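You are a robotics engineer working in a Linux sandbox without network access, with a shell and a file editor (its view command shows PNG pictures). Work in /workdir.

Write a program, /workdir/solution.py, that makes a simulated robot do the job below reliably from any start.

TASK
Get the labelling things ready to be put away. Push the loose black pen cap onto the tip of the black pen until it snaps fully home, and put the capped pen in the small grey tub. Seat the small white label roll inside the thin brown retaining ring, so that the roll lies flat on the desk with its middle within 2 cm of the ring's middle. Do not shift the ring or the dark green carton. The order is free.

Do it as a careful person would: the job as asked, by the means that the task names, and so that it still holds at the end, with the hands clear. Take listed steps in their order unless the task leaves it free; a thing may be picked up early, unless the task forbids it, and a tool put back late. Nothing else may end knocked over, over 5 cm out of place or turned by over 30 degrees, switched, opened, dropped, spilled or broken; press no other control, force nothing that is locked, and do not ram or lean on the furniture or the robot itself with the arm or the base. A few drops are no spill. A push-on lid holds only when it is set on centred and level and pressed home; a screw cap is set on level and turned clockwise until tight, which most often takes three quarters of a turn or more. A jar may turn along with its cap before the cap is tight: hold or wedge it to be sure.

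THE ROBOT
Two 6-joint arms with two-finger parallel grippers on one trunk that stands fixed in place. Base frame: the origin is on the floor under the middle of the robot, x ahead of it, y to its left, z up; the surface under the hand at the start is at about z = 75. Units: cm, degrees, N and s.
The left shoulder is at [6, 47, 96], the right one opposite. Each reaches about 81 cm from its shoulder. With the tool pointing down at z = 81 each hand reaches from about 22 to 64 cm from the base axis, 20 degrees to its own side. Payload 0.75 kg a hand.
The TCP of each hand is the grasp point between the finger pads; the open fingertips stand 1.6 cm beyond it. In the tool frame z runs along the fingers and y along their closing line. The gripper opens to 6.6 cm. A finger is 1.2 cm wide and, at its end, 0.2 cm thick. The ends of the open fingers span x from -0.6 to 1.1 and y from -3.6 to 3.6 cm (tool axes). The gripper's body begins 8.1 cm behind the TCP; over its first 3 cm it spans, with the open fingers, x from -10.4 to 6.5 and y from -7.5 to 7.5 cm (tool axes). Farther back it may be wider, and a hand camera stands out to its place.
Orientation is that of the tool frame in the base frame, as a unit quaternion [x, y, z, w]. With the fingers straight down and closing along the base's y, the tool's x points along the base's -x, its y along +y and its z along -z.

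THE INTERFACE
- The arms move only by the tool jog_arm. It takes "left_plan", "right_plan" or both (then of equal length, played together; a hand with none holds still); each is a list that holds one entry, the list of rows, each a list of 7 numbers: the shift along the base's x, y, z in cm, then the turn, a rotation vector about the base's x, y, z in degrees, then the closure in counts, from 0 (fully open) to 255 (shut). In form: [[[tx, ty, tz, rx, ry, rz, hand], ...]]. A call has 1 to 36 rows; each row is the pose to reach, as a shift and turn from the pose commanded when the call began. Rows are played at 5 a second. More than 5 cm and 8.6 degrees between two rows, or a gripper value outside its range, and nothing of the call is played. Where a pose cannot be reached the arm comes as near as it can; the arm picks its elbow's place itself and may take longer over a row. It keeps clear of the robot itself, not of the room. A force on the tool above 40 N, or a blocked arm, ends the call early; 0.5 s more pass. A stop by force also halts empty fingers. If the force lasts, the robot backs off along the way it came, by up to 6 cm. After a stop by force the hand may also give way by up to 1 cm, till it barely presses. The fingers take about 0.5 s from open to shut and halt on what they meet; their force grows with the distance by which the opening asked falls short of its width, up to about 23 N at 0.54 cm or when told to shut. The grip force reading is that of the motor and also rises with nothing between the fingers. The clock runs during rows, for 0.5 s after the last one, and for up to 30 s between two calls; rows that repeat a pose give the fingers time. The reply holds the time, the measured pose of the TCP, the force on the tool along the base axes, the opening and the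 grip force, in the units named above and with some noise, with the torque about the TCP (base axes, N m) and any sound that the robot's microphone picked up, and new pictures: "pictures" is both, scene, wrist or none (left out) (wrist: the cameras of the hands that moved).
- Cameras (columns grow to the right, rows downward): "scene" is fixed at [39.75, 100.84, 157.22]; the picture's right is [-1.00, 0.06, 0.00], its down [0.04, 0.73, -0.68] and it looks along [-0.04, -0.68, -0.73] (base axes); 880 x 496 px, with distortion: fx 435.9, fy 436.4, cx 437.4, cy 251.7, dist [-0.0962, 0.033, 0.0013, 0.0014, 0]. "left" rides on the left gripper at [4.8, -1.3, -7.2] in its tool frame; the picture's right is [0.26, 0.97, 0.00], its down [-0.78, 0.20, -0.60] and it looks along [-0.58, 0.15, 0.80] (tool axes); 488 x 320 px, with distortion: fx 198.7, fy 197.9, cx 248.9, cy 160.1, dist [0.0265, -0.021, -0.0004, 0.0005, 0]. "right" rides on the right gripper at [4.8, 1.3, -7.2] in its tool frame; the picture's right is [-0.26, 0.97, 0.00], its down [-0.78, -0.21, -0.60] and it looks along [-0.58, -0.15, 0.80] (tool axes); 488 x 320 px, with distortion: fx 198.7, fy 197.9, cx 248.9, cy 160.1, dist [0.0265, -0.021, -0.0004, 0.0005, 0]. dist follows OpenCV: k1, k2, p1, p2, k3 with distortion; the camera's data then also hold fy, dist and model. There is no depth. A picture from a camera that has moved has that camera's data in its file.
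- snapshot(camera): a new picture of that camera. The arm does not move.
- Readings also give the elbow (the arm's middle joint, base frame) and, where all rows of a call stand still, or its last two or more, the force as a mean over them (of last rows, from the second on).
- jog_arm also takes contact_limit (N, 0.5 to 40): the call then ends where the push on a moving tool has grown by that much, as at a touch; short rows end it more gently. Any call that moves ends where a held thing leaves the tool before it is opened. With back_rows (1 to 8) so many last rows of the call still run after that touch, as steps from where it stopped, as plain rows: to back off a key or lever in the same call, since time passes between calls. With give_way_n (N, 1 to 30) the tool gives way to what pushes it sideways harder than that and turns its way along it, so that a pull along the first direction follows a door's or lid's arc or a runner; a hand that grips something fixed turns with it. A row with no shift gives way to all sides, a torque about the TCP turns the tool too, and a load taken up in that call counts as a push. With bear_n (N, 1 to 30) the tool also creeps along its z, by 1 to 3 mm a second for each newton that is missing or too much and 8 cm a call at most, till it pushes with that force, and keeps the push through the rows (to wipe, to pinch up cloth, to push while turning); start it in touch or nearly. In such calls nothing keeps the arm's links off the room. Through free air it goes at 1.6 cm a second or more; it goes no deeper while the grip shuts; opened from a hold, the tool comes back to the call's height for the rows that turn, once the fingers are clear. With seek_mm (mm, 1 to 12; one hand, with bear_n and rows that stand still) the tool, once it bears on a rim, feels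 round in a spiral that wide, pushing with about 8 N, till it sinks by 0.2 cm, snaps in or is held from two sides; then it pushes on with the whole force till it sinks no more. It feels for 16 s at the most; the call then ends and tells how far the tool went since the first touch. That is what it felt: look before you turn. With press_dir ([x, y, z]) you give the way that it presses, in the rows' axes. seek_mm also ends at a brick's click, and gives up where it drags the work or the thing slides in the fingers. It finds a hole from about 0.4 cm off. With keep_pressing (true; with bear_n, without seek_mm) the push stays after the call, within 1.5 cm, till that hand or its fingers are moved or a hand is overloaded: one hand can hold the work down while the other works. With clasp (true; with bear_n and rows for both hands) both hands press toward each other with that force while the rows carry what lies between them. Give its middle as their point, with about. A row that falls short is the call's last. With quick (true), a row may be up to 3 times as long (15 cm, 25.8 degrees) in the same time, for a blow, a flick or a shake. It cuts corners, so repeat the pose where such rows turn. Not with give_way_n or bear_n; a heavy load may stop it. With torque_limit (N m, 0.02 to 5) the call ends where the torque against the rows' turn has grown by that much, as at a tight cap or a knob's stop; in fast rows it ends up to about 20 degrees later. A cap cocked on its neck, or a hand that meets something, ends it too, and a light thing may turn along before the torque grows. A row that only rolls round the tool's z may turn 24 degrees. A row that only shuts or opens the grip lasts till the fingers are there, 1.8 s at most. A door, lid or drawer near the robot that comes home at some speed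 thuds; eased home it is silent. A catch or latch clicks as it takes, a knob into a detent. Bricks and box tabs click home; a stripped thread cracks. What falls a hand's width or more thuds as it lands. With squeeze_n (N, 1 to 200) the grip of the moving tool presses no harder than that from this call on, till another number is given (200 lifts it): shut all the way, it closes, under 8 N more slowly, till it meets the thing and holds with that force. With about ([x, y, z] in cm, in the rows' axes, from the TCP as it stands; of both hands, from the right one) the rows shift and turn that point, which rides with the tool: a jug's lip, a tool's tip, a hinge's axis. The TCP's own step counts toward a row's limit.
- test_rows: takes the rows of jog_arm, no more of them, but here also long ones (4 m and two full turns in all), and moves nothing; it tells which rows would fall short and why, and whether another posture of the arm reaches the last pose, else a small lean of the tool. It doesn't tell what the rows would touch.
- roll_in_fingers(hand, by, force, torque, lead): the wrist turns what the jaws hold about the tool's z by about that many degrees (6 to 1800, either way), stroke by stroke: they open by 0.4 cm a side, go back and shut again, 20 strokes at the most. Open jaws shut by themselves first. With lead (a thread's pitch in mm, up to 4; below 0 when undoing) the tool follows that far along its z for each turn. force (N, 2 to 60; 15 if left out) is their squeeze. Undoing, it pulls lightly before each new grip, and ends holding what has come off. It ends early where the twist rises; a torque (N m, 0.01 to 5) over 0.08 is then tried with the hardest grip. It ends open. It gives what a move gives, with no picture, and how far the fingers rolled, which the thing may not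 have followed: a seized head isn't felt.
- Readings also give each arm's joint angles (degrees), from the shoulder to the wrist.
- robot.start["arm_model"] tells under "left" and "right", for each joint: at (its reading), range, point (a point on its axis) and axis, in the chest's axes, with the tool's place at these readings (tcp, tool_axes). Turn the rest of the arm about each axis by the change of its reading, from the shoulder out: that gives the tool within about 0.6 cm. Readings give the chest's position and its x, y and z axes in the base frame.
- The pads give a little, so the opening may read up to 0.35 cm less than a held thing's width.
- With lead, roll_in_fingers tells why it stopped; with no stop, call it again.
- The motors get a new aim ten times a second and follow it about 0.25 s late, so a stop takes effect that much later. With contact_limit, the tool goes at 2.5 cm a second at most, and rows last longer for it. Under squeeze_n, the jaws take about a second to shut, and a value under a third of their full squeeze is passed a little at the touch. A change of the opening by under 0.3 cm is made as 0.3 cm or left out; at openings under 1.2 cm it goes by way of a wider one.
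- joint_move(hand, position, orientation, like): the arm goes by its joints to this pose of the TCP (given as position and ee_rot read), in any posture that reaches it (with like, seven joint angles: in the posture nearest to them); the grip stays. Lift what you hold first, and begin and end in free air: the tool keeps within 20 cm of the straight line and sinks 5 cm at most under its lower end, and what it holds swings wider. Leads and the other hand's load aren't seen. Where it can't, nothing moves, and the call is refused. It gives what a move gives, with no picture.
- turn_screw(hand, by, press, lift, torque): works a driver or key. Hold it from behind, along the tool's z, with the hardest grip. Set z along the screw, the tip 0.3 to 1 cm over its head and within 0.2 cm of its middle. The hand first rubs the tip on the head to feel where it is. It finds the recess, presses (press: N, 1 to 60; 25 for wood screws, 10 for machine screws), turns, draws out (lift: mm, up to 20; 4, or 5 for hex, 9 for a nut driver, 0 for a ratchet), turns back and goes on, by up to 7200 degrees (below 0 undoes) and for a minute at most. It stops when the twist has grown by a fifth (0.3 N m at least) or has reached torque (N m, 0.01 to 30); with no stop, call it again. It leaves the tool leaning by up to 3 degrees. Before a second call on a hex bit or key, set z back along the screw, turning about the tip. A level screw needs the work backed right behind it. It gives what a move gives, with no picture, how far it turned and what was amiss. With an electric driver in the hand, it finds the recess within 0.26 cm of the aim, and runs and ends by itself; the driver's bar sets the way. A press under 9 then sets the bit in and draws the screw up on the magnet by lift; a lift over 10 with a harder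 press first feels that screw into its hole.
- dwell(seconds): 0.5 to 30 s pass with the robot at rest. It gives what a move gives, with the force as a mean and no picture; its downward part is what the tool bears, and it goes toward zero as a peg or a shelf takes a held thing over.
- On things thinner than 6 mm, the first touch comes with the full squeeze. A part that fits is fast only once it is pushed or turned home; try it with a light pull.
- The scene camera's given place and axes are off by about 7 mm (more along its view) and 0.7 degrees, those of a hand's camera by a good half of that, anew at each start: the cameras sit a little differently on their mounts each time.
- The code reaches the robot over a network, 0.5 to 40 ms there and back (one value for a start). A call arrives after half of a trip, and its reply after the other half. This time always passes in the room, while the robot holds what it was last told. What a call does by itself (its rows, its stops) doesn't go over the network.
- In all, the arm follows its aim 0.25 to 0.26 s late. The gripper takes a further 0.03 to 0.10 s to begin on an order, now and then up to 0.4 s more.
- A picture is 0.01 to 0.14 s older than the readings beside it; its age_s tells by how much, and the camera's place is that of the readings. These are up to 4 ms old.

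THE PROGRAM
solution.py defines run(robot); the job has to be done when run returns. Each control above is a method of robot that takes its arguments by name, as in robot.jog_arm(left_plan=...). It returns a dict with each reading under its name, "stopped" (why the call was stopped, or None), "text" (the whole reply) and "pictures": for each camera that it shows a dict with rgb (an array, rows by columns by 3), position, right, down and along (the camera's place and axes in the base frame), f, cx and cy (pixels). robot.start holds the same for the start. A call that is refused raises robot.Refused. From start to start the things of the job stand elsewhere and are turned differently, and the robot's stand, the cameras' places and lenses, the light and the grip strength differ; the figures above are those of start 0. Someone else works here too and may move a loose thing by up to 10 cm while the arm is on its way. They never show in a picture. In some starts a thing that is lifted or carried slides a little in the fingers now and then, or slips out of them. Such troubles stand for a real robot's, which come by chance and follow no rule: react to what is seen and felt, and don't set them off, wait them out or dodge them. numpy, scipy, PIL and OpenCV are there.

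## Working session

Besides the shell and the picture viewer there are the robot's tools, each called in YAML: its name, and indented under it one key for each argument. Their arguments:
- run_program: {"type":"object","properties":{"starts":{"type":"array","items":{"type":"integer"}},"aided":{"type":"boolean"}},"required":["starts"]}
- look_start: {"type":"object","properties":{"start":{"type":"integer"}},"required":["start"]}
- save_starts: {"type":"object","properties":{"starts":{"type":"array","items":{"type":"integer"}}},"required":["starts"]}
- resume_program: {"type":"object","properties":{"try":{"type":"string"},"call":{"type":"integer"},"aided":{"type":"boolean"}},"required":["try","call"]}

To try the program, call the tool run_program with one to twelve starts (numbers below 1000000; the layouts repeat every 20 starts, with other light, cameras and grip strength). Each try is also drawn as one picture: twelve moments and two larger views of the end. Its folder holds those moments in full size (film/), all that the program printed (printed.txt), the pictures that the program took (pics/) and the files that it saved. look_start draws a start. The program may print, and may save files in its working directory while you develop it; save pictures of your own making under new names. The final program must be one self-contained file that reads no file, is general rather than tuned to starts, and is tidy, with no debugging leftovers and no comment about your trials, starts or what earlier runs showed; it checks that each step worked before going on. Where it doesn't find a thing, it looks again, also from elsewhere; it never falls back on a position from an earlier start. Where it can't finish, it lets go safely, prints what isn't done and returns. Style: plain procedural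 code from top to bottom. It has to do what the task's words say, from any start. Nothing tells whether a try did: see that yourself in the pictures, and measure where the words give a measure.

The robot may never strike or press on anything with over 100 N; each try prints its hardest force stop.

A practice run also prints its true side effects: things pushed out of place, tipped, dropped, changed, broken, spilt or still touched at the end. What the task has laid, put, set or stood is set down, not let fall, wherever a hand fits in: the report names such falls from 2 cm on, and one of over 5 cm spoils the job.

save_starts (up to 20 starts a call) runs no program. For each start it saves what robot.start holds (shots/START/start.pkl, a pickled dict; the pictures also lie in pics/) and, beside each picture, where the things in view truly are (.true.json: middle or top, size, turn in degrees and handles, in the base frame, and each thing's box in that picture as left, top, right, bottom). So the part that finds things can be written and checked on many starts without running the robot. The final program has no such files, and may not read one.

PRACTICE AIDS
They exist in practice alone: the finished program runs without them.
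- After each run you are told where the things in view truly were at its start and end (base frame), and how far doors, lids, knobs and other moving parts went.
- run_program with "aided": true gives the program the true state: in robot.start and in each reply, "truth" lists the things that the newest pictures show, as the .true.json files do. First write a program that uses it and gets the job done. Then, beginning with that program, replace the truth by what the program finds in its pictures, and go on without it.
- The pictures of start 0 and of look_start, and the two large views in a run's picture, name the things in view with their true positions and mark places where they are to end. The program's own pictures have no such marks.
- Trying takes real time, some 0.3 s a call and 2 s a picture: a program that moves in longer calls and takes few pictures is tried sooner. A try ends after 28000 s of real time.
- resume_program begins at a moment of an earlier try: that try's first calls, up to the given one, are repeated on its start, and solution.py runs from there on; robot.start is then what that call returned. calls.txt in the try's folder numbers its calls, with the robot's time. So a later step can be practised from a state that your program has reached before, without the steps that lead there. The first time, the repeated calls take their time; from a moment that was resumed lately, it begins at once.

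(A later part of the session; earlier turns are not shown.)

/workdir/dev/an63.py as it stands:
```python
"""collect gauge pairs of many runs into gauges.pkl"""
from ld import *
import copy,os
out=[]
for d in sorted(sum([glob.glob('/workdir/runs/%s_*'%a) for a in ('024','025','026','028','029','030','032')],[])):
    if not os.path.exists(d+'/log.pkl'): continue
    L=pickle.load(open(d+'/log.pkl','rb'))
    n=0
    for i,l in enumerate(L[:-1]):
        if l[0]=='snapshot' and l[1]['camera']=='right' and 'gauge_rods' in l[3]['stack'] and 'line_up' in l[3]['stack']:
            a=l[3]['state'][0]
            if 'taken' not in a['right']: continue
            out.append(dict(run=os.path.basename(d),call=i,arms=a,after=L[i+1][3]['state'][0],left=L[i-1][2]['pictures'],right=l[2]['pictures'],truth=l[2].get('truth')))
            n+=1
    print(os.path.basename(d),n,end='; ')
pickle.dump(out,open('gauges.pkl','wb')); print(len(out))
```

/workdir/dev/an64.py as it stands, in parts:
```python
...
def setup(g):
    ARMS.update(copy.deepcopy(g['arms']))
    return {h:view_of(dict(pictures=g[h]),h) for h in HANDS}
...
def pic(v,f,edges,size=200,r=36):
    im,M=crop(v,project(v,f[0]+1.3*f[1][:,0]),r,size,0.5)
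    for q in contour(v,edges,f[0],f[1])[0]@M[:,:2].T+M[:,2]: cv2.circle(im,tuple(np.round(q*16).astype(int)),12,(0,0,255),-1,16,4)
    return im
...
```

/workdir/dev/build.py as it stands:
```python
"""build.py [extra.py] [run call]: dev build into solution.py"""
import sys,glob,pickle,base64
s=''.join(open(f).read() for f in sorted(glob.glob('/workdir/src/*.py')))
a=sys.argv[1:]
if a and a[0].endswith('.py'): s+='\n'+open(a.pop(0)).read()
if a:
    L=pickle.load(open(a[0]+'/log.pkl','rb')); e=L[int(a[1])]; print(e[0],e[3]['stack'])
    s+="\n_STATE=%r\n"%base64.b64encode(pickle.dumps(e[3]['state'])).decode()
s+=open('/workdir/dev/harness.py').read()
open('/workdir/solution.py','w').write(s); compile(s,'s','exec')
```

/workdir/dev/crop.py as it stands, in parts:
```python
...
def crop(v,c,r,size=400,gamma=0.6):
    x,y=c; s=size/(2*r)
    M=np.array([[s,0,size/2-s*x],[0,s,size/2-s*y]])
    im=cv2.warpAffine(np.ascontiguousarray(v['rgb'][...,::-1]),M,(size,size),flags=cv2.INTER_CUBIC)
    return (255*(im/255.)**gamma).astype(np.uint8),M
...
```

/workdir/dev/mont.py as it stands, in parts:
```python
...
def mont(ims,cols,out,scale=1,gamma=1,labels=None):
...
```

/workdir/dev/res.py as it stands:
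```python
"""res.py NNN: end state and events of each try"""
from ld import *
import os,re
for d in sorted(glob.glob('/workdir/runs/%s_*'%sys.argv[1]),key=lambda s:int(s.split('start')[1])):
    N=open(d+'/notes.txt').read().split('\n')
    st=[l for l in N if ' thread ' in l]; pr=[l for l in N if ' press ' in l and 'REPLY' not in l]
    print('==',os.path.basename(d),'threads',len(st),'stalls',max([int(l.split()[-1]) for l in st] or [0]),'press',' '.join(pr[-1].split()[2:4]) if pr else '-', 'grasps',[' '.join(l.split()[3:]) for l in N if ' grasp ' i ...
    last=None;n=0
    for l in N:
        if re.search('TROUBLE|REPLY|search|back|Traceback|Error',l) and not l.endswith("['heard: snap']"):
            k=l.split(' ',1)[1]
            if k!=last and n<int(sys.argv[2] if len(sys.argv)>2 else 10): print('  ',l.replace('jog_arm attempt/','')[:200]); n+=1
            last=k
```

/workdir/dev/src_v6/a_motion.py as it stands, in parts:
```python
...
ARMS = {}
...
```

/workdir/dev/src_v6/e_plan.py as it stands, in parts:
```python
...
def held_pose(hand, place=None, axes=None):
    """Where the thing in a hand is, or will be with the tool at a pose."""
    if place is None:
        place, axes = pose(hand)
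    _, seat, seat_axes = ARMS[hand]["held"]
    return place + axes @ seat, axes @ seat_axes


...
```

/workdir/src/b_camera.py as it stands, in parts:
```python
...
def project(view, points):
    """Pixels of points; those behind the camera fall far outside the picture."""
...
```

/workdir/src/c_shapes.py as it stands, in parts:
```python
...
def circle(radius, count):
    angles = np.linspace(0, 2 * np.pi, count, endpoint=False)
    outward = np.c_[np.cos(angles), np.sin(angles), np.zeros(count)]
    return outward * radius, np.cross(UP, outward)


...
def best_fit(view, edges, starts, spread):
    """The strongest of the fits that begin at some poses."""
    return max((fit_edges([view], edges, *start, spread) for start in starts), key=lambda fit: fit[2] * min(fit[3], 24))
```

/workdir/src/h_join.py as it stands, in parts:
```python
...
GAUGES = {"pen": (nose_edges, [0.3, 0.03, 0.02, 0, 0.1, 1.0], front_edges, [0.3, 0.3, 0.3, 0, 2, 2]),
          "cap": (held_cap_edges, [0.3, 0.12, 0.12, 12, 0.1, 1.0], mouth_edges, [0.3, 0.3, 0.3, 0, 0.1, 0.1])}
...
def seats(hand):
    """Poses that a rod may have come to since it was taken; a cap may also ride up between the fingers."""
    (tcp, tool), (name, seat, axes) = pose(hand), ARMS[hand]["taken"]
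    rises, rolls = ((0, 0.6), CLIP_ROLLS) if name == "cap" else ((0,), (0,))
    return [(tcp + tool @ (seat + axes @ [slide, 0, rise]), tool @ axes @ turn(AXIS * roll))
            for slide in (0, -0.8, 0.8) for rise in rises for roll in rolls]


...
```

View /workdir/v/a.png

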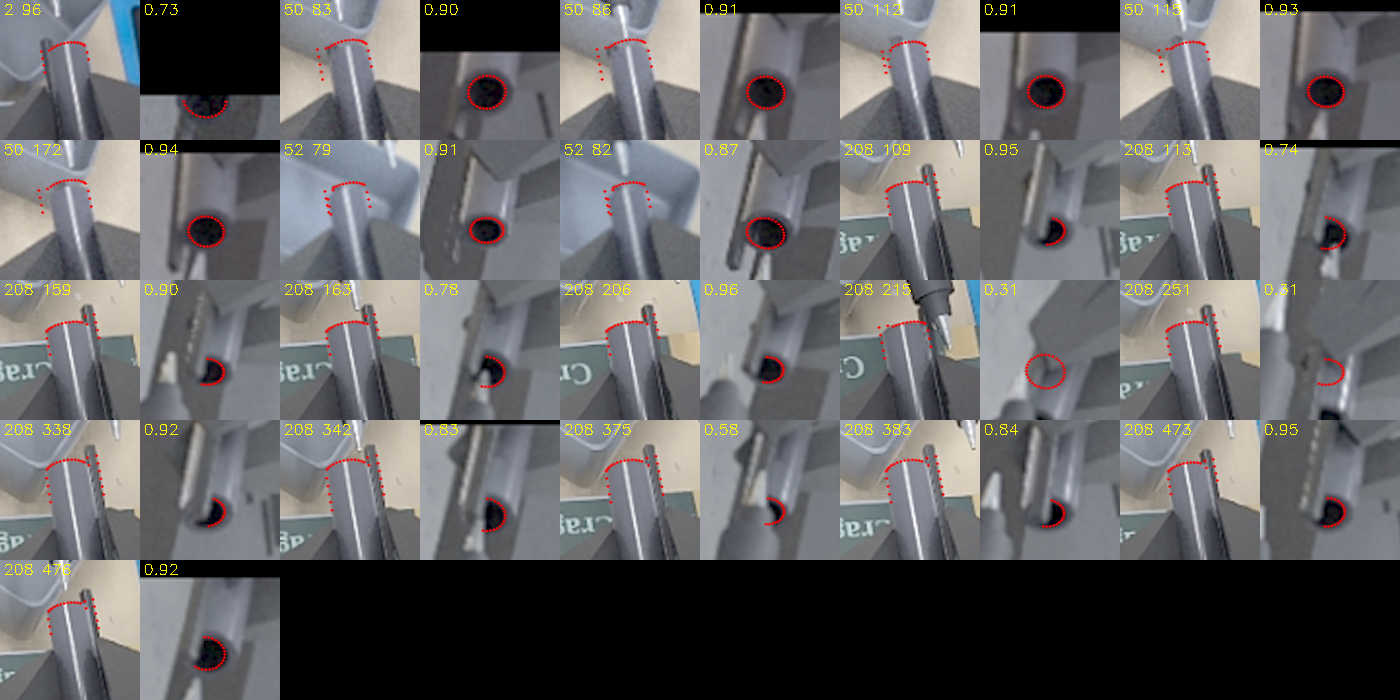

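```bash
cd /workdir/dev; grep -v " thread " ../runs/028_start50/notes.txt | sed -n 16,62p | cut -c1-150; cat > an70.py <<'E'
from an64 import *
ims=[];lab=[]
for g in G:
    if (g['run'],g['call']) in [('028_start50',83),('028_start50',112),('028_start50',172),('030_start52',79),('029_start50',100),('030_start51',94)]:
        V=setup(g); ARMS['right']['held']=g['after']['right']['held']; p,a=held_pose('right')
        im,M=crop(V['right'],project(V['right'],p+1.0*a[:,0]),45,440,0.7)
        q=project(V['right'],p+1.8*a[:,0]+0.5*a[:,2])@M[:,:2].T+M[:,2]; cv2.circle(im,tuple(q.astype(int)),3,(0,0,255),-1)
        ims.append(im); lab.append('%s %d old'%(g['run'],g['call']))
mont(ims,3,'/workdir/v/a.png',labels=lab)
E
python3 an70.py
```

```text
58 grasp 0 45 0 True 0.4
69 down [0.16, -0.08, 0.51]
70 down [0.1, -0.02, 0.07]
72 gap cap 1.05
79 gauge pen 0.6 51 0.75 48 moved [-0.05, 0.01, 0.07] [-1.25, -0.68]
83 gauge pen 0.56 51 0.7 74 moved [-0.07, -0.0, -0.02] [0.14, -0.25]
83 gauge cap 0.56 31 0.91 24 moved [-0.48, -0.05, 0.67] [0.33, 0.02]
86 gauge pen 0.54 51 0.72 77 moved [0.03, 0.0, 0.03] [0.14, -0.06]
86 gauge cap 0.54 33 0.91 24 moved [0.3, 0.03, -0.05] [-0.41, 0.0]
97 press 1.5 5.23 [-0.01, 0.0, 0.07]
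98 press 3.0 5.19 [-0.01, 0.0, 0.09]
99 press 4.5 5.17 [0.01, 0.0, 0.04]
100 press 6.0 5.16 [0.01, -0.0, 0.03]
101 press 7.5 5.08 [0.03, -0.0, 0.0]
102 press 9.0 5.05 [-0.01, 0.0, 0.04]
103 press 10.5 5.06 [-0.02, 0.0, 0.07]
104 press 12.0 5.08 [-0.0, 0.0, 0.05]
106 failed round
109 back 7.25 [0.01, 0.0, 0.06]
112 gauge pen 0.55 51 0.7 66 moved [-0.05, -0.0, -0.05] [0.09, 0.31]
112 gauge cap 0.52 28 0.91 24 moved [-0.32, -0.01, 0.02] [0.67, -0.02]
115 gauge pen 0.52 51 0.72 73 moved [0.03, 0.0, 0.02] [-0.28, -0.14]
115 gauge cap 0.48 27 0.93 24 moved [-0.03, -0.02, 0.03] [-0.28, 0.01]
148 press 1.5 5.57 [0.03, 0.0, 0.07]
149 press 3.0 5.57 [0.04, 0.0, 0.08]
150 press 4.5 5.55 [0.02, 0.0, 0.07]
151 press 6.0 5.44 [0.05, -0.0, -0.01]
152 press 7.5 5.43 [0.05, -0.0, -0.03]
153 press 9.0 5.44 [0.06, -0.0, 0.01]
154 press 10.5 5.47 [0.09, -0.0, 0.01]
155 press 12.0 5.47 [0.1, -0.0, -0.03]
157 failed round
160 back 7.18 [-0.17, 0.0, 0.22]
163 gauge pen 0.63 51 0.7 87 moved [-0.01, -0.01, -0.03] [0.07, -0.05]
163 gauge cap 0.5 29 0.94 24 moved [0.35, 0.05, -0.02] [-0.08, 0.0]
172 gauge pen 0.55 51 0.71 67 moved [0.02, -0.0, 0.03] [0.09, -0.11]
172 gauge cap 0.47 27 0.94 24 moved [-0.37, -0.11, -0.02] [0.03, -0.0]
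202 press 1.5 5.57 [0.03, 0.0, 0.09]
203 press 3.0 5.55 [0.03, 0.0, 0.05]
204 press 4.5 5.57 [0.03, -0.0, 0.03]
205 press 6.0 5.58 [0.04, -0.0, 0.04]
206 press 7.5 5.49 [0.05, -0.0, -0.05]
207 press 9.0 5.45 [0.07, -0.0, -0.0]
208 press 10.5 5.48 [0.11, -0.0, -0.01]
209 press 12.0 5.5 [0.07, -0.0, -0.04]
211 failed round
214 back 7.35 [-0.1, 0.0, 0.09]
```

View /workdir/v/a.png

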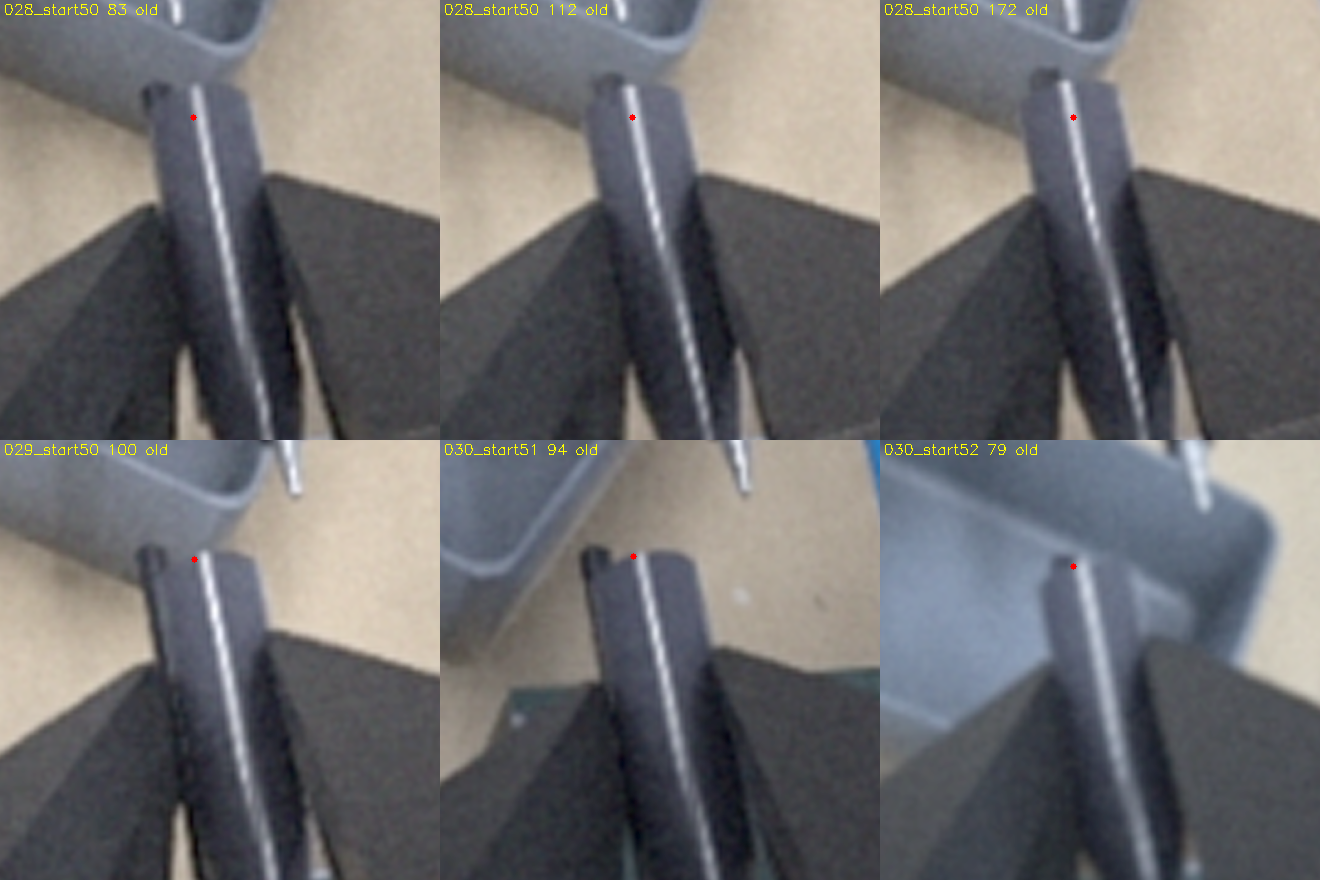

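```bash
cd /workdir/dev; python3 build.py; cat harness.py | head -70
```

```text
# ---- dev harness
import pickle as _pk, time as _tm, traceback as _tb, copy as _cp, sys as _sys
_LOG=[]
def _snap(): return _cp.deepcopy(({h:{k:v for k,v in a.items() if k!="view"} for h,a in ARMS.items()},THINGS))
_NOTES=open('notes.txt','w')
def note(*a):
    print(len(_LOG)-1,*[np.round(x,2).tolist() if isinstance(x,(np.ndarray,float,np.floating)) else x for x in a],file=_NOTES,flush=True)
class _Rec:
    def __init__(s,r): s.r=r; s.start=r.start; s.Refused=r.Refused; _LOG.append(('start',{},r.start,dict(stack=[],state=_snap(),lost=set(LOST))))
    def __getattr__(s,n):
        def f(**kw):
            o=getattr(s.r,n)(**kw)
            fr=_sys._getframe(1); st=[]
            while fr and fr.f_code.co_name!='run': st.append(fr.f_code.co_name); fr=fr.f_back
            _LOG.append((n,kw,o,dict(stack=st[::-1],state=_snap(),lost=set(LOST),cal={h:(ARMS[h]['offset'].copy(),ARMS[h]['mount'].copy()) for h in HANDS})))
            extra=[l for l in o['text'].split('\n') if not l.startswith(('time','left','right','chest','taken','stops so','stopped'))]
            if o['stopped'] or extra: note('REPLY',n,'/'.join(st[::-1]),o['stopped'],extra)
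            return o
        return f
_run=run
def run(robot):
    if '_STATE' in globals():
        import base64
        a,t=_pk.loads(base64.b64decode(_STATE)); ARMS.update(a); THINGS.update(t)
    try: _run(_Rec(robot))
    except Exception: note(_tb.format_exc()); raise
    finally: _pk.dump(_LOG,open('log.pkl','wb')); note('cpu',_tm.process_time())
```

run_program:
  starts: [208,310,311,312,313,314]
  aided: true

```text
start 208: the program ran to its end; ended at 243 s after 157 calls; force stops 0; side effects: none; picture: runs/033_start208/film.png
truly, at the start (base frame, cm): gel pen middle [52.0, 4.2, 85.8], turned -90.0 degrees; desk waste tub middle [45.8, 17.4, 78.0], turned -38.0 degrees; small label roll middle [40.4, -13.5, 76.8], turned -50.0 degrees; bare desk strip top [42.7, 13.0, 75.0], turned -90.0 degrees; pen cap middle [47.7, -3.5, 85.7], turned 0.0 degrees; brown rubber band middle [36.2, -25.7, 75.1], turned -89.0 degrees; sealed cragfil carton middle [48.0, 0.0, 80.1], turned -90.0 degrees; near dust flap of the y-series carton middle [56.7, 52.5, 86.7], turned to 142.0 degrees (shut 0.0, open 150.0); tester switch middle [64.4, -24.6, 78.9], turned to -12.0 degrees (shut -12.0, open 12.0); test key middle [69.8, -24.6, 78.8], slid to -0.0 (shut 0.0, open 0.2); ink pad middle [62.0, 67.0, 75.6], turned -90.0 degrees; sponge middle [62.0, -40.0, 76.6]; screen tester middle [71.0, -19.0, 77.4], turned -90.0 degrees; contact bar middle [74.2, -6.8, 85.2], turned to 110.0 degrees (shut 0.0, open 110.0); y-series carton tuck flap middle [67.8, 46.1, 95.7], turned to 18.0 degrees (shut 4.0, open 90.0)
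truly, at the end (base frame, cm): gel pen middle [46.7, 17.7, 77.9], turned 109.0 degrees; desk waste tub middle [45.6, 17.4, 78.0], turned -38.0 degrees; small label roll middle [36.3, -25.7, 76.8], turned -49.0 degrees; bare desk strip top [42.7, 13.0, 75.0], turned -90.0 degrees; brown rubber band middle [36.2, -25.7, 75.1], turned -89.0 degrees; pen cap middle [40.5, 15.9, 76.2], turned -95.0 degrees; tester switch middle [64.4, -24.6, 78.9], turned to -12.0 degrees (shut -12.0, open 12.0); near dust flap of the y-series carton middle [56.7, 52.5, 86.7], turned to 142.0 degrees (shut 0.0, open 150.0); sponge middle [62.0, -40.0, 76.6]; y-series carton tuck flap middle [67.8, 46.1, 95.7], turned to 18.0 degrees (shut 4.0, open 90.0); y-series carton lid middle [67.8, 46.0, 90.4], turned to 100.0 degrees (shut 0.0, open 175.0); test key middle [69.8, -24.6, 78.8], slid to -0.0 (shut 0.0, open 0.2); lot k pouch middle [67.1, 37.4, 77.2]; lot k pouch middle [66.9, 37.4, 76.3]; protective film middle [66.9, 22.5, 75.6], its own corners [[58.4, 25.4, 75.6], [58.9, 18.5, 75.6], [74.6, 19.6, 75.6], [74.1, 26.5, 75.6]], 100% lying open; filmed phone screen middle [66.5, 22.5, 75.4], turned -86.0 degrees
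truly, parts that move: near dust flap of the y-series carton turns from 0 (shut) to 150 (open) degrees: 142 at the start, 142 to 142 on the way, 142 at the end; tester switch turns from -12 (shut) to 12 (open) degrees: -12 at the start, -12 to -12 on the way, -12 at the end; test key slides from 0 (shut) to 2 (open) mm: -0 at the start, -0 to -0 on the way, -0 at the end; contact bar turns from 0 (shut) to 110 (open) degrees: 110 at the start, 110 to 110 on the way, 110 at the end; y-series carton tuck flap turns from 4 (shut) to 90 (open) degrees: 18 at the start, 18 to 18 on the way, 18 at the end; y-series carton lid turns from 0 (shut) to 175 (open) degrees: 100 at the start, 100 to 100 on the way, 100 at the end
done: cap the pen
done: put the pen in the tub
done: seat the roll in the ring

start 310: the program ran to its end; ended at 302 s after 206 calls; force stops 0; side effects: none; picture: runs/033_start310/film.png
truly, at the start (base frame, cm): gel pen middle [57.0, -0.8, 85.8], turned -90.0 degrees; desk waste tub middle [46.5, 18.0, 78.0], turned -118.0 degrees; small label roll middle [58.0, -28.2, 76.8], turned 114.0 degrees; bare desk strip top [47.7, 8.0, 75.0], turned -90.0 degrees; pen cap middle [52.7, -8.5, 85.7], turned 0.0 degrees; sealed cragfil carton middle [53.0, -5.0, 80.1], turned -90.0 degrees; brown rubber band middle [42.1, -39.5, 75.1], turned -89.0 degrees; tester switch middle [69.4, -29.6, 78.9], turned to -12.0 degrees (shut -12.0, open 12.0)
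truly, at the end (base frame, cm): gel pen middle [46.7, 17.8, 77.9], turned 33.0 degrees; desk waste tub middle [46.2, 18.7, 78.0], turned -117.0 degrees; small label roll middle [42.1, -39.4, 76.8], turned 112.0 degrees; bare desk strip top [47.7, 8.0, 75.0], turned -90.0 degrees; pen cap middle [43.8, 23.5, 76.2], turned -173.0 degrees; brown rubber band middle [42.1, -39.5, 75.1], turned -89.0 degrees; near dust flap of the y-series carton middle [61.7, 47.5, 86.7], turned to 142.0 degrees (shut 0.0, open 150.0); sealed cragfil carton middle [53.0, -5.0, 80.1], turned -90.0 degrees; y-series carton tuck flap middle [72.8, 41.1, 95.7], turned to 18.0 degrees (shut 4.0, open 90.0); tester switch middle [69.4, -29.6, 78.9], turned to -12.0 degrees (shut -12.0, open 12.0); y-series carton lid middle [72.8, 41.0, 90.4], turned to 100.0 degrees (shut 0.0, open 175.0); sponge middle [67.0, -45.0, 76.6]; lot k pouch middle [72.1, 32.3, 77.2]; lot k pouch middle [72.0, 32.4, 76.3]; lot k pouch middle [71.7, 32.3, 75.4]; test key middle [74.8, -29.6, 78.8], slid to -0.0 (shut 0.0, open 0.2)
truly, parts that move: tester switch turns from -12 (shut) to 12 (open) degrees: -12 at the start, -12 to -12 on the way, -12 at the end; near dust flap of the y-series carton turns from 0 (shut) to 150 (open) degrees: 142 at the start, 142 to 142 on the way, 142 at the end; y-series carton tuck flap turns from 4 (shut) to 90 (open) degrees: 18 at the start, 18 to 18 on the way, 18 at the end; y-series carton lid turns from 0 (shut) to 175 (open) degrees: 100 at the start, 100 to 100 on the way, 100 at the end; test key slides from 0 (shut) to 2 (open) mm: -0 at the start, -0 to -0 on the way, -0 at the end; contact bar turns from 0 (shut) to 110 (open) degrees: 110 at the start, 110 to 110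 on the way, 110 at the end
done: cap the pen
done: put the pen in the tub
done: seat the roll in the ring

start 311: the program ran to its end; ended at 290 s after 201 calls; force stops 0; side effects: none; picture: runs/033_start311/film.png
truly, at the start (base frame, cm): gel pen middle [57.0, 4.2, 85.8], turned -90.0 degrees; desk waste tub middle [46.2, 17.3, 78.0], turned -40.0 degrees; small label roll middle [56.0, -11.4, 76.8], turned -13.0 degrees; bare desk strip top [47.7, 13.0, 75.0], turned -90.0 degrees; pen cap middle [52.7, -3.5, 85.7], turned 0.0 degrees; sealed cragfil carton middle [53.0, 0.0, 80.1], turned -90.0 degrees; brown rubber band middle [50.5, -31.9, 75.1], turned -89.0 degrees; tester switch middle [69.4, -24.6, 78.9], turned to -12.0 degrees (shut -12.0, open 12.0)
truly, at the end (base frame, cm): gel pen middle [46.8, 17.5, 77.9], turned 110.0 degrees; desk waste tub middle [45.8, 17.2, 78.0], turned -39.0 degrees; small label roll middle [50.6, -31.9, 76.8], turned 17.0 degrees; bare desk strip top [47.7, 13.0, 75.0], turned -90.0 degrees; brown rubber band middle [50.5, -31.9, 75.1], turned -89.0 degrees; pen cap middle [40.6, 15.8, 76.2], turned -102.0 degrees; near dust flap of the y-series carton middle [61.7, 52.5, 86.7], turned to 142.0 degrees (shut 0.0, open 150.0); tester switch middle [69.4, -24.6, 78.9], turned to -12.0 degrees (shut -12.0, open 12.0); sponge middle [67.0, -40.0, 76.6]; y-series carton tuck flap middle [72.8, 46.1, 95.7], turned to 18.0 degrees (shut 4.0, open 90.0); y-series carton lid middle [72.8, 46.0, 90.4], turned to 100.0 degrees (shut 0.0, open 175.0); sealed cragfil carton middle [53.0, 0.0, 80.1], turned -90.0 degrees; lot k pouch middle [72.1, 37.3, 77.2]; lot k pouch middle [72.0, 37.4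, 76.3]; test key middle [74.8, -24.6, 78.8], slid to -0.0 (shut 0.0, open 0.2); protective film middle [71.9, 22.4, 75.6], its own corners [[63.4, 25.4, 75.6], [63.9, 18.5, 75.6], [79.6, 19.6, 75.6], [79.1, 26.5, 75.6]], 100% lying open
truly, parts that move: tester switch turns from -12 (shut) to 12 (open) degrees: -12 at the start, -12 to -12 on the way, -12 at the end; near dust flap of the y-series carton turns from 0 (shut) to 150 (open) degrees: 142 at the start, 142 to 142 on the way, 142 at the end; y-series carton tuck flap turns from 4 (shut) to 90 (open) degrees: 18 at the start, 18 to 18 on the way, 18 at the end; y-series carton lid turns from 0 (shut) to 175 (open) degrees: 100 at the start, 100 to 100 on the way, 100 at the end; test key slides from 0 (shut) to 2 (open) mm: -0 at the start, -0 to -0 on the way, -0 at the end; contact bar turns from 0 (shut) to 110 (open) degrees: 110 at the start, 110 to 110 on the way, 110 at the end
seat_roll: the roll slipped out of the fingers
done: cap the pen
done: put the pen in the tub
done: seat the roll in the ring

start 312: the program ran to its end; ended at 248 s after 170 calls; force stops 0; side effects: none; picture: runs/033_start312/film.png
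truly, at the start (base frame, cm): gel pen middle [57.0, -0.8, 85.8], turned -90.0 degrees; desk waste tub middle [46.6, 8.9, 78.0], turned 60.0 degrees; small label roll middle [57.9, -31.4, 76.8], turned -64.0 degrees; bare desk strip top [47.7, 8.0, 75.0], turned -90.0 degrees; pen cap middle [52.7, -8.5, 85.7], turned 0.0 degrees; brown rubber band middle [40.7, -26.7, 75.1], turned -89.0 degrees; sealed cragfil carton middle [53.0, -5.0, 80.1], turned -90.0 degrees; near dust flap of the y-series carton middle [61.7, 47.5, 86.7], turned to 142.0 degrees (shut 0.0, open 150.0); ink pad middle [67.0, 62.0, 75.6], turned -90.0 degrees; tester switch middle [69.4, -29.6, 78.9], turned to -12.0 degrees (shut -12.0, open 12.0); y-series carton tuck flap middle [72.8, 41.1, 95.7], turned to 18.0 degrees (shut 4.0, open 90.0)
truly, at the end (base frame, cm): gel pen middle [46.2, 9.9, 78.2], turned -151.0 degrees; desk waste tub middle [46.6, 8.9, 78.0], turned 60.0 degrees; small label roll middle [40.7, -26.7, 76.8], turned -59.0 degrees; bare desk strip top [47.7, 8.0, 75.0], turned -90.0 degrees; brown rubber band middle [40.7, -26.7, 75.1], turned -89.0 degrees; near dust flap of the y-series carton middle [61.7, 47.5, 86.7], turned to 142.0 degrees (shut 0.0, open 150.0); sealed cragfil carton middle [53.1, -5.0, 80.1], turned -90.0 degrees; tester switch middle [69.4, -29.6, 78.9], turned to -12.0 degrees (shut -12.0, open 12.0); y-series carton tuck flap middle [72.8, 41.1, 95.7], turned to 18.0 degrees (shut 4.0, open 90.0); y-series carton lid middle [72.8, 41.0, 90.4], turned to 100.0 degrees (shut 0.0, open 175.0); pen cap middle [48.8, 4.0, 76.4], turned 20.0 degrees; sponge middle [67.0, -45.0, 76.6]; lot k pouch middle [72.1, 32.3, 77.2]; lot k pouch middle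 [72.0, 32.4, 76.3]; lot k pouch middle [71.7, 32.3, 75.4]; test key middle [74.8, -29.6, 78.8], slid to -0.0 (shut 0.0, open 0.2)
truly, parts that move: near dust flap of the y-series carton turns from 0 (shut) to 150 (open) degrees: 142 at the start, 142 to 142 on the way, 142 at the end; tester switch turns from -12 (shut) to 12 (open) degrees: -12 at the start, -12 to -12 on the way, -12 at the end; y-series carton tuck flap turns from 4 (shut) to 90 (open) degrees: 18 at the start, 18 to 18 on the way, 18 at the end; y-series carton lid turns from 0 (shut) to 175 (open) degrees: 100 at the start, 100 to 100 on the way, 100 at the end; test key slides from 0 (shut) to 2 (open) mm: -0 at the start, -0 to -0 on the way, -0 at the end; contact bar turns from 0 (shut) to 110 (open) degrees: 110 at the start, 110 to 110 on the way, 110 at the end
done: cap the pen
done: put the pen in the tub
done: seat the roll in the ring

start 313: the program ran to its end; ended at 236 s after 160 calls; force stops 0; side effects: none; picture: runs/033_start313/film.png
truly, at the start (base frame, cm): gel pen middle [52.0, 4.2, 85.8], turned -90.0 degrees; desk waste tub middle [41.2, 29.4, 78.0], turned 149.0 degrees; small label roll middle [39.4, -17.7, 76.8], turned -102.0 degrees; bare desk strip top [42.7, 13.0, 75.0], turned -90.0 degrees; pen cap middle [47.7, -3.5, 85.7], turned 0.0 degrees; sealed cragfil carton middle [48.0, 0.0, 80.1], turned -90.0 degrees; brown rubber band middle [45.5, -36.0, 75.1], turned -89.0 degrees; tester switch middle [64.4, -24.6, 78.9], turned to -12.0 degrees (shut -12.0, open 12.0); test key middle [69.8, -24.6, 78.8], slid to -0.0 (shut 0.0, open 0.2); sponge middle [62.0, -40.0, 76.6]; bare phone screen middle [66.2, 13.5, 75.4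], turned -93.0 degrees; protective film middle [66.9, 22.5, 75.6], its own corners [[58.4, 25.4, 75.6], [58.9, 18.5, 75.6], [74.6, 19.6, 75.6], [74.1, 26.5, 75.6]], 100% lying open; filmed phone screen middle [66.5, 22.5, 75.4], turned -86.0 degrees; screen tester middle [71.0, -19.0, 77.4], turned -90.0 degrees; silicone work mat middle [67.5, 13.0, 75.1], turned -89.0 degrees; contact bar middle [74.2, -6.8, 85.2], turned to 110.0 degrees (shut 0.0, open 110.0)
truly, at the end (base frame, cm): gel pen middle [42.2, 29.8, 77.9], turned 111.0 degrees; desk waste tub middle [41.2, 29.4, 78.0], turned 149.0 degrees; small label roll middle [45.6, -36.0, 76.8], turned -96.0 degrees; bare desk strip top [42.7, 13.0, 75.0], turned -90.0 degrees; pen cap middle [36.3, 27.2, 76.2], turned -92.0 degrees; brown rubber band middle [45.5, -36.0, 75.1], turned -89.0 degrees; near dust flap of the y-series carton middle [56.7, 52.5, 86.7], turned to 142.0 degrees (shut 0.0, open 150.0); tester switch middle [64.4, -24.6, 78.9], turned to -12.0 degrees (shut -12.0, open 12.0); sponge middle [62.0, -40.0, 76.6]; y-series carton tuck flap middle [67.8, 46.1, 95.7], turned to 18.0 degrees (shut 4.0, open 90.0); y-series carton lid middle [67.8, 46.0, 90.4], turned to 100.0 degrees (shut 0.0, open 175.0); lot k pouch middle [67.1, 37.4, 77.2]; protective film middle [66.9, 22.5, 75.6], its own corners [[58.4, 25.4, 75.6], [58.9, 18.5, 75.6], [74.6, 19.6, 75.6], [74.1, 26.5, 75.6]], 100% lying open; filmed phone screen middle [66.5, 22.5, 75.4], turned -86.0 degrees; lot k pouch middle [66.9, 37.4, 76.3]; lot k pouch middle [66.7, 37.4, 75.4]
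truly, parts that move: tester switch turns from -12 (shut) to 12 (open) degrees: -12 at the start, -12 to -12 on the way, -12 at the end; test key slides from 0 (shut) to 2 (open) mm: -0 at the start, -0 to -0 on the way, -0 at the end; contact bar turns from 0 (shut) to 110 (open) degrees: 110 at the start, 110 to 110 on the way, 110 at the end; near dust flap of the y-series carton turns from 0 (shut) to 150 (open) degrees: 142 at the start, 142 to 142 on the way, 142 at the end; y-series carton tuck flap turns from 4 (shut) to 90 (open) degrees: 18 at the start, 18 to 18 on the way, 18 at the end; y-series carton lid turns from 0 (shut) to 175 (open) degrees: 100 at the start, 100 to 100 on the way, 100 at the end
done: cap the pen
done: put the pen in the tub
done: seat the roll in the ring

start 314: the program ran to its end; ended at 246 s after 159 calls; force stops 0; side effects: none; picture: runs/033_start314/film.png
truly, at the start (base frame, cm): gel pen middle [52.0, 4.2, 85.8], turned -90.0 degrees; desk waste tub middle [36.0, 16.8, 78.0], turned 41.0 degrees; small label roll middle [38.0, -20.8, 76.8], turned -155.0 degrees; bare desk strip top [42.7, 13.0, 75.0], turned -90.0 degrees; near dust flap of the y-series carton middle [56.7, 52.5, 86.7], turned to 142.0 degrees (shut 0.0, open 150.0); pen cap middle [47.7, -3.5, 85.7], turned 0.0 degrees; ink pad middle [62.0, 67.0, 75.6], turned -90.0 degrees; sealed cragfil carton middle [48.0, 0.0, 80.1], turned -90.0 degrees; brown rubber band middle [38.4, -33.5, 75.1], turned -89.0 degrees; y-series carton tuck flap middle [67.8, 46.1, 95.7], turned to 18.0 degrees (shut 4.0, open 90.0); y-series carton lid middle [67.8, 46.0, 90.4], turned to 100.0 degrees (shut 0.0, open 175.0); rubber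 stamp middle [71.0, 67.0, 78.9], turned -90.0 degrees; tuck-top y-series carton middle [68.0, 52.0, 80.1], turned -92.0 degrees
truly, at the end (base frame, cm): gel pen middle [36.2, 16.8, 77.9], turned 82.0 degrees; desk waste tub middle [35.1, 17.0, 78.0], turned 42.0 degrees; small label roll middle [38.6, -33.5, 76.8], turned -156.0 degrees; bare desk strip top [42.7, 13.0, 75.0], turned -90.0 degrees; brown rubber band middle [38.4, -33.5, 75.1], turned -89.0 degrees; pen cap middle [29.9, 17.9, 76.2], turned -133.0 degrees; near dust flap of the y-series carton middle [56.7, 52.5, 86.7], turned to 142.0 degrees (shut 0.0, open 150.0); tester switch middle [64.4, -24.6, 78.9], turned to -12.0 degrees (shut -12.0, open 12.0); sponge middle [62.0, -40.0, 76.6]; y-series carton tuck flap middle [67.8, 46.1, 95.7], turned to 18.0 degrees (shut 4.0, open 90.0); y-series carton lid middle [67.8, 46.0, 90.4], turned to 100.0 degrees (shut 0.0, open 175.0); lot k pouch middle [67.1, 37.3, 77.2]; test key middle [69.8, -24.6, 78.8], slid to -0.0 (shut 0.0, open 0.2); lot k pouch middle [67.0, 37.4, 76.3]; protective film middle [66.9, 22.4, 75.6], its own corners [[58.4, 25.4, 75.6], [58.9, 18.5, 75.6], [74.6, 19.6, 75.6], [74.1, 26.5, 75.6]], 100% lying open; filmed phone screen middle [66.5, 22.5, 75.4], turned -86.0 degrees
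truly, parts that move: near dust flap of the y-series carton turns from 0 (shut) to 150 (open) degrees: 142 at the start, 142 to 142 on the way, 142 at the end; y-series carton tuck flap turns from 4 (shut) to 90 (open) degrees: 18 at the start, 18 to 18 on the way, 18 at the end; y-series carton lid turns from 0 (shut) to 175 (open) degrees: 100 at the start, 100 to 100 on the way, 100 at the end; tester switch turns from -12 (shut) to 12 (open) degrees: -12 at the start, -12 to -12 on the way, -12 at the end; test key slides from 0 (shut) to 2 (open) mm: -0 at the start, -0 to -0 on the way, -0 at the end; contact bar turns from 0 (shut) to 110 (open) degrees: 110 at the start, 110 to 110 on the way, 110 at the end
done: cap the pen
done: put the pen in the tub
done: seat the roll in the ring
```

```bash
cd /workdir/dev; python3 res.py 033; grep -h "gauge cap" ../runs/033_*/notes.txt; cat t8.py; cat build.py; grep -h cpu ../runs/033_*/notes.txt
```

```text
== 033_start208 threads 16 stalls 4 press 4.5 5.16 grasps ['45 0 True 0.4', '45 0 True 0.4'] 3 done
== 033_start310 threads 11 stalls 0 press 6.0 5.18 grasps ['45 -10 True 0.16', '45 -10 True 0.16', '45 0 True 0.4'] 3 done
   53 TROUBLE gone before closing pen
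   62 search pen [53.47, -3.27, 85.27] 1.48
== 033_start311 threads 9 stalls 0 press 6.0 5.15 grasps ['45 0 True 0.4', '45 0 True 0.4'] 3 done
   142 search roll [48.68, -14.15, 78.29] -0.0
   160 REPLY seat_roll/approach/travel/swing/follow/play stopped in row 7 (right hand): the held thing left the tool; the commanded pose is now the measured one []
   160 TROUBLE seat_roll the roll slipped out of the fingers
   167 search roll [48.86, -19.68, 78.29] 0.0
== 033_start312 threads 10 stalls 0 press 12.0 5.15 grasps ['45 -5 True 0.24', '45 0 True 0.4'] 3 done
   133 search roll [55.36, -24.79, 78.82] -0.0
== 033_start313 threads 10 stalls 0 press 7.5 5.14 grasps ['45 0 True 0.4', '45 0 True 0.4'] 3 done
== 033_start314 threads 11 stalls 0 press 6.0 5.05 grasps ['45 0 True 0.4', '45 0 True 0.4'] 3 done
76 gauge cap 0.65 30 0.95 32 moved [-0.39, 0.05, 0.61] [-0.02, -0.0]
79 gauge cap 0.72 30 0.89 32 moved [0.0, -0.0, 0.01] [-0.09, -0.0]
115 gauge cap 0.76 33 0.88 32 moved [-0.18, 0.1, 0.27] [-0.02, -0.0]
122 gauge cap 0.77 31 0.84 32 moved [-0.01, -0.0, -0.02] [-0.03, 0.0]
81 gauge cap 0.66 34 0.9 32 moved [-0.04, 0.05, 0.36] [-0.3, -0.02]
86 gauge cap 0.65 35 0.81 22 moved [0.02, -0.03, -0.03] [0.03, -0.0]
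74 gauge cap 0.42 32 0.88 32 moved [-0.04, -0.19, 0.29] [-0.2, -0.01]
77 gauge cap 0.46 37 0.96 19 moved [0.01, 0.18, 0.03] [0.26, -0.02]
80 gauge cap 0.73 38 0.9 32 moved [-0.24, 0.02, 0.65] [-0.12, -0.01]
84 gauge cap 0.73 35 0.86 32 moved [0.01, -0.02, -0.03] [-0.1, 0.0]
76 gauge cap 0.78 28 0.82 32 moved [-0.07, -0.04, -0.04] [-0.08, -0.01]
81 gauge cap 0.76 28 0.9 32 moved [-0.0, 0.01, 0.02] [-0.02, -0.0]
_TUBS={0: [41.5, 23.1], 1: [43.7, 25.6], 2: [45.6, 15.8], 3: [35.9, 25.4], 4: [34.9, 22.5], 5: [40.2, 20.3], 6: [48.3, 18.4], 7: [38.8, 30.8], 8: [45.8, 17.4], 9: [35.9, 14.5], 10: [46.5, 18.0], 11: [46.2, 17.3], 12: [46.6, 8.9], 13: [41.2, 29.4], 14: [36.0, 16.8], 15: [42.0, 9.3], 16: [43.1, 15.9], 17: [45.8, 34.6], 18: [43.2, 36.5], 19: [46.0, 36.9]}

def _layout(robot):
    c=[x for x in robot.start["truth"] if x["name"]=="desk waste tub"][0]["centre"]
    return min(_TUBS,key=lambda s:abs(_TUBS[s][0]-c[0])+abs(_TUBS[s][1]-c[1]))
_DROPS={1:("rise","left",False),2:("park","left",False),3:("rise","right",False),4:("travel","right",False),5:("leave_cap","left",True),8:("look_round","left",True),
        7:("travel","left",False),12:("park","left",False),13:("travel","right",False),14:("leave_cap","left",True),15:("look_round","left",True),17:("rise","right",False),18:("rise","left",False),19:("leave_cap","left",True)}
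_DONE=[]
def _wrap(fname):
    f=globals()[fname]
    def g(robot,*a,**k):
        out=f(robot,*a,**k)
        where,hand,capped=_DROPS.get(_layout(robot),(None,0,0))
        if where==fname and not _DONE and (holds(hand,"pen") or holds(hand,"cap")) and snapped()==capped and (not a or a[0]==hand) and (fname!="travel" or ARMS["right"]["held"]):
            _DONE.append(1); note("TROUBLE injected drop",fname,hand,held_pose(hand)[0])
            robot.jog_arm(**{hand+"_plan":[[[0,0,0,0,0,0,170]]*3]})
            play(robot,{hand:[ARMS[hand]["aim"]]*5})
        return out
    globals()[fname]=g
for _n in ("rise","park","travel","leave_cap","look_round"): _wrap(_n)
"""build.py [extra.py] [run call]: dev build into solution.py"""
import sys,glob,pickle,base64
s=''.join(open(f).read() for f in sorted(glob.glob('/workdir/src/*.py')))
a=sys.argv[1:]
if a and a[0].endswith('.py'): s+='\n'+open(a.pop(0)).read()
if a:
    L=pickle.load(open(a[0]+'/log.pkl','rb')); e=L[int(a[1])]; print(e[0],e[3]['stack'])
    s+="\n_STATE=%r\n"%base64.b64encode(pickle.dumps(e[3]['state'])).decode()
s+=open('/workdir/dev/harness.py').read()
open('/workdir/solution.py','w').write(s); compile(s,'s','exec')
157 cpu 28.06
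206 cpu 33.4
201 cpu 30.76
170 cpu 28.74
160 cpu 29.03
159 cpu 29.35
```

```bash
cd /workdir/dev; sed -n '/gap cap/,/tub/p' ../runs/033_start312/notes.txt | cut -c1-140 | head -40; sed -i "s/'030','032')/'030','032','033')/" an63.py; python3 an63.py | tail -c 200; cat > an71.py <<'E'
from an64 import *
ims=[];lab=[]
for g in G:
    if g['run'] in ('033_start312','030_start52','028_start52','026_start32','029_start52'):
        if sum(l.startswith(g['run']) for l in lab)>=4: continue
        V=setup(g); f=best_fit(V['right'],held_cap_edges,seats('right'),GAUGES['cap'][1])
        ims.append(pic(V['right'],f,held_cap_edges,260)); lab.append('%s %d %.2f'%(g['run'],g['call'],f[2]))
        ims.append(crop(V['right'],project(V['right'],f[0]+1.3*f[1][:,0]),36,260,0.8)[0]); lab.append(g['run'])
mont(ims[:20],4,'/workdir/v/a.png',labels=lab)
E
python3 an71.py
```

```text
63 gap cap 1.13
69 gauge pen 0.66 50 0.8 48 moved [0.18, 0.05, 0.49] [-0.48, -0.8]
74 gauge pen 0.54 50 0.79 72 moved [-0.11, 0.01, 0.0] [0.74, -0.06]
74 gauge cap 0.42 32 0.88 32 moved [-0.04, -0.19, 0.29] [-0.2, -0.01]
77 gauge pen 0.67 50 0.82 66 moved [0.08, -0.01, 0.02] [-0.66, 0.95]
77 gauge cap 0.46 37 0.96 19 moved [0.01, 0.18, 0.03] [0.26, -0.02]
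79 thread 6.77 [-0.03, -0.0, -0.01] 6.77 0
80 thread 6.7 [0.1, -0.0, 0.03] 6.62 0
81 thread 6.53 [-0.06, -0.0, 0.14] 6.47 0
82 thread 6.38 [-0.03, -0.0, 0.11] 6.32 0
83 thread 6.25 [-0.01, 0.0, 0.0] 6.17 0
84 thread 6.12 [0.15, -0.0, -0.02] 6.02 0
85 thread 5.91 [0.06, -0.0, -0.01] 5.87 0
86 thread 5.77 [-0.07, 0.0, -0.01] 5.72 0
87 thread 5.59 [0.04, -0.0, -0.01] 5.57 0
88 thread 5.44 [-0.06, 0.0, 0.02] 5.42 0
90 press 1.5 5.39 [-0.02, 0.0, 0.03]
91 press 3.0 5.38 [-0.0, -0.0, 0.05]
92 press 4.5 5.36 [-0.04, 0.0, 0.04]
93 press 6.0 5.36 [-0.03, 0.0, 0.04]
94 press 7.5 5.34 [0.0, -0.0, 0.02]
95 press 9.0 5.33 [0.08, -0.0, -0.03]
96 press 10.5 5.31 [0.06, -0.0, -0.0]
97 press 12.0 5.15 [-0.13, 0.0, -0.08]
98 REPLY jog_arm attempt/cap_pen/join/press/nudge/play None ['heard: snap']
110 seen tub [46.21, 8.99, 80.88] 149.75
rt51 2; 030_start52 2; 030_start53 2; 030_start54 2; 030_start55 2; 030_start56 2; 032_start208 13; 033_start208 2; 033_start310 2; 033_start311 2; 033_start312 2; 033_start313 2; 033_start314 2; 138
```

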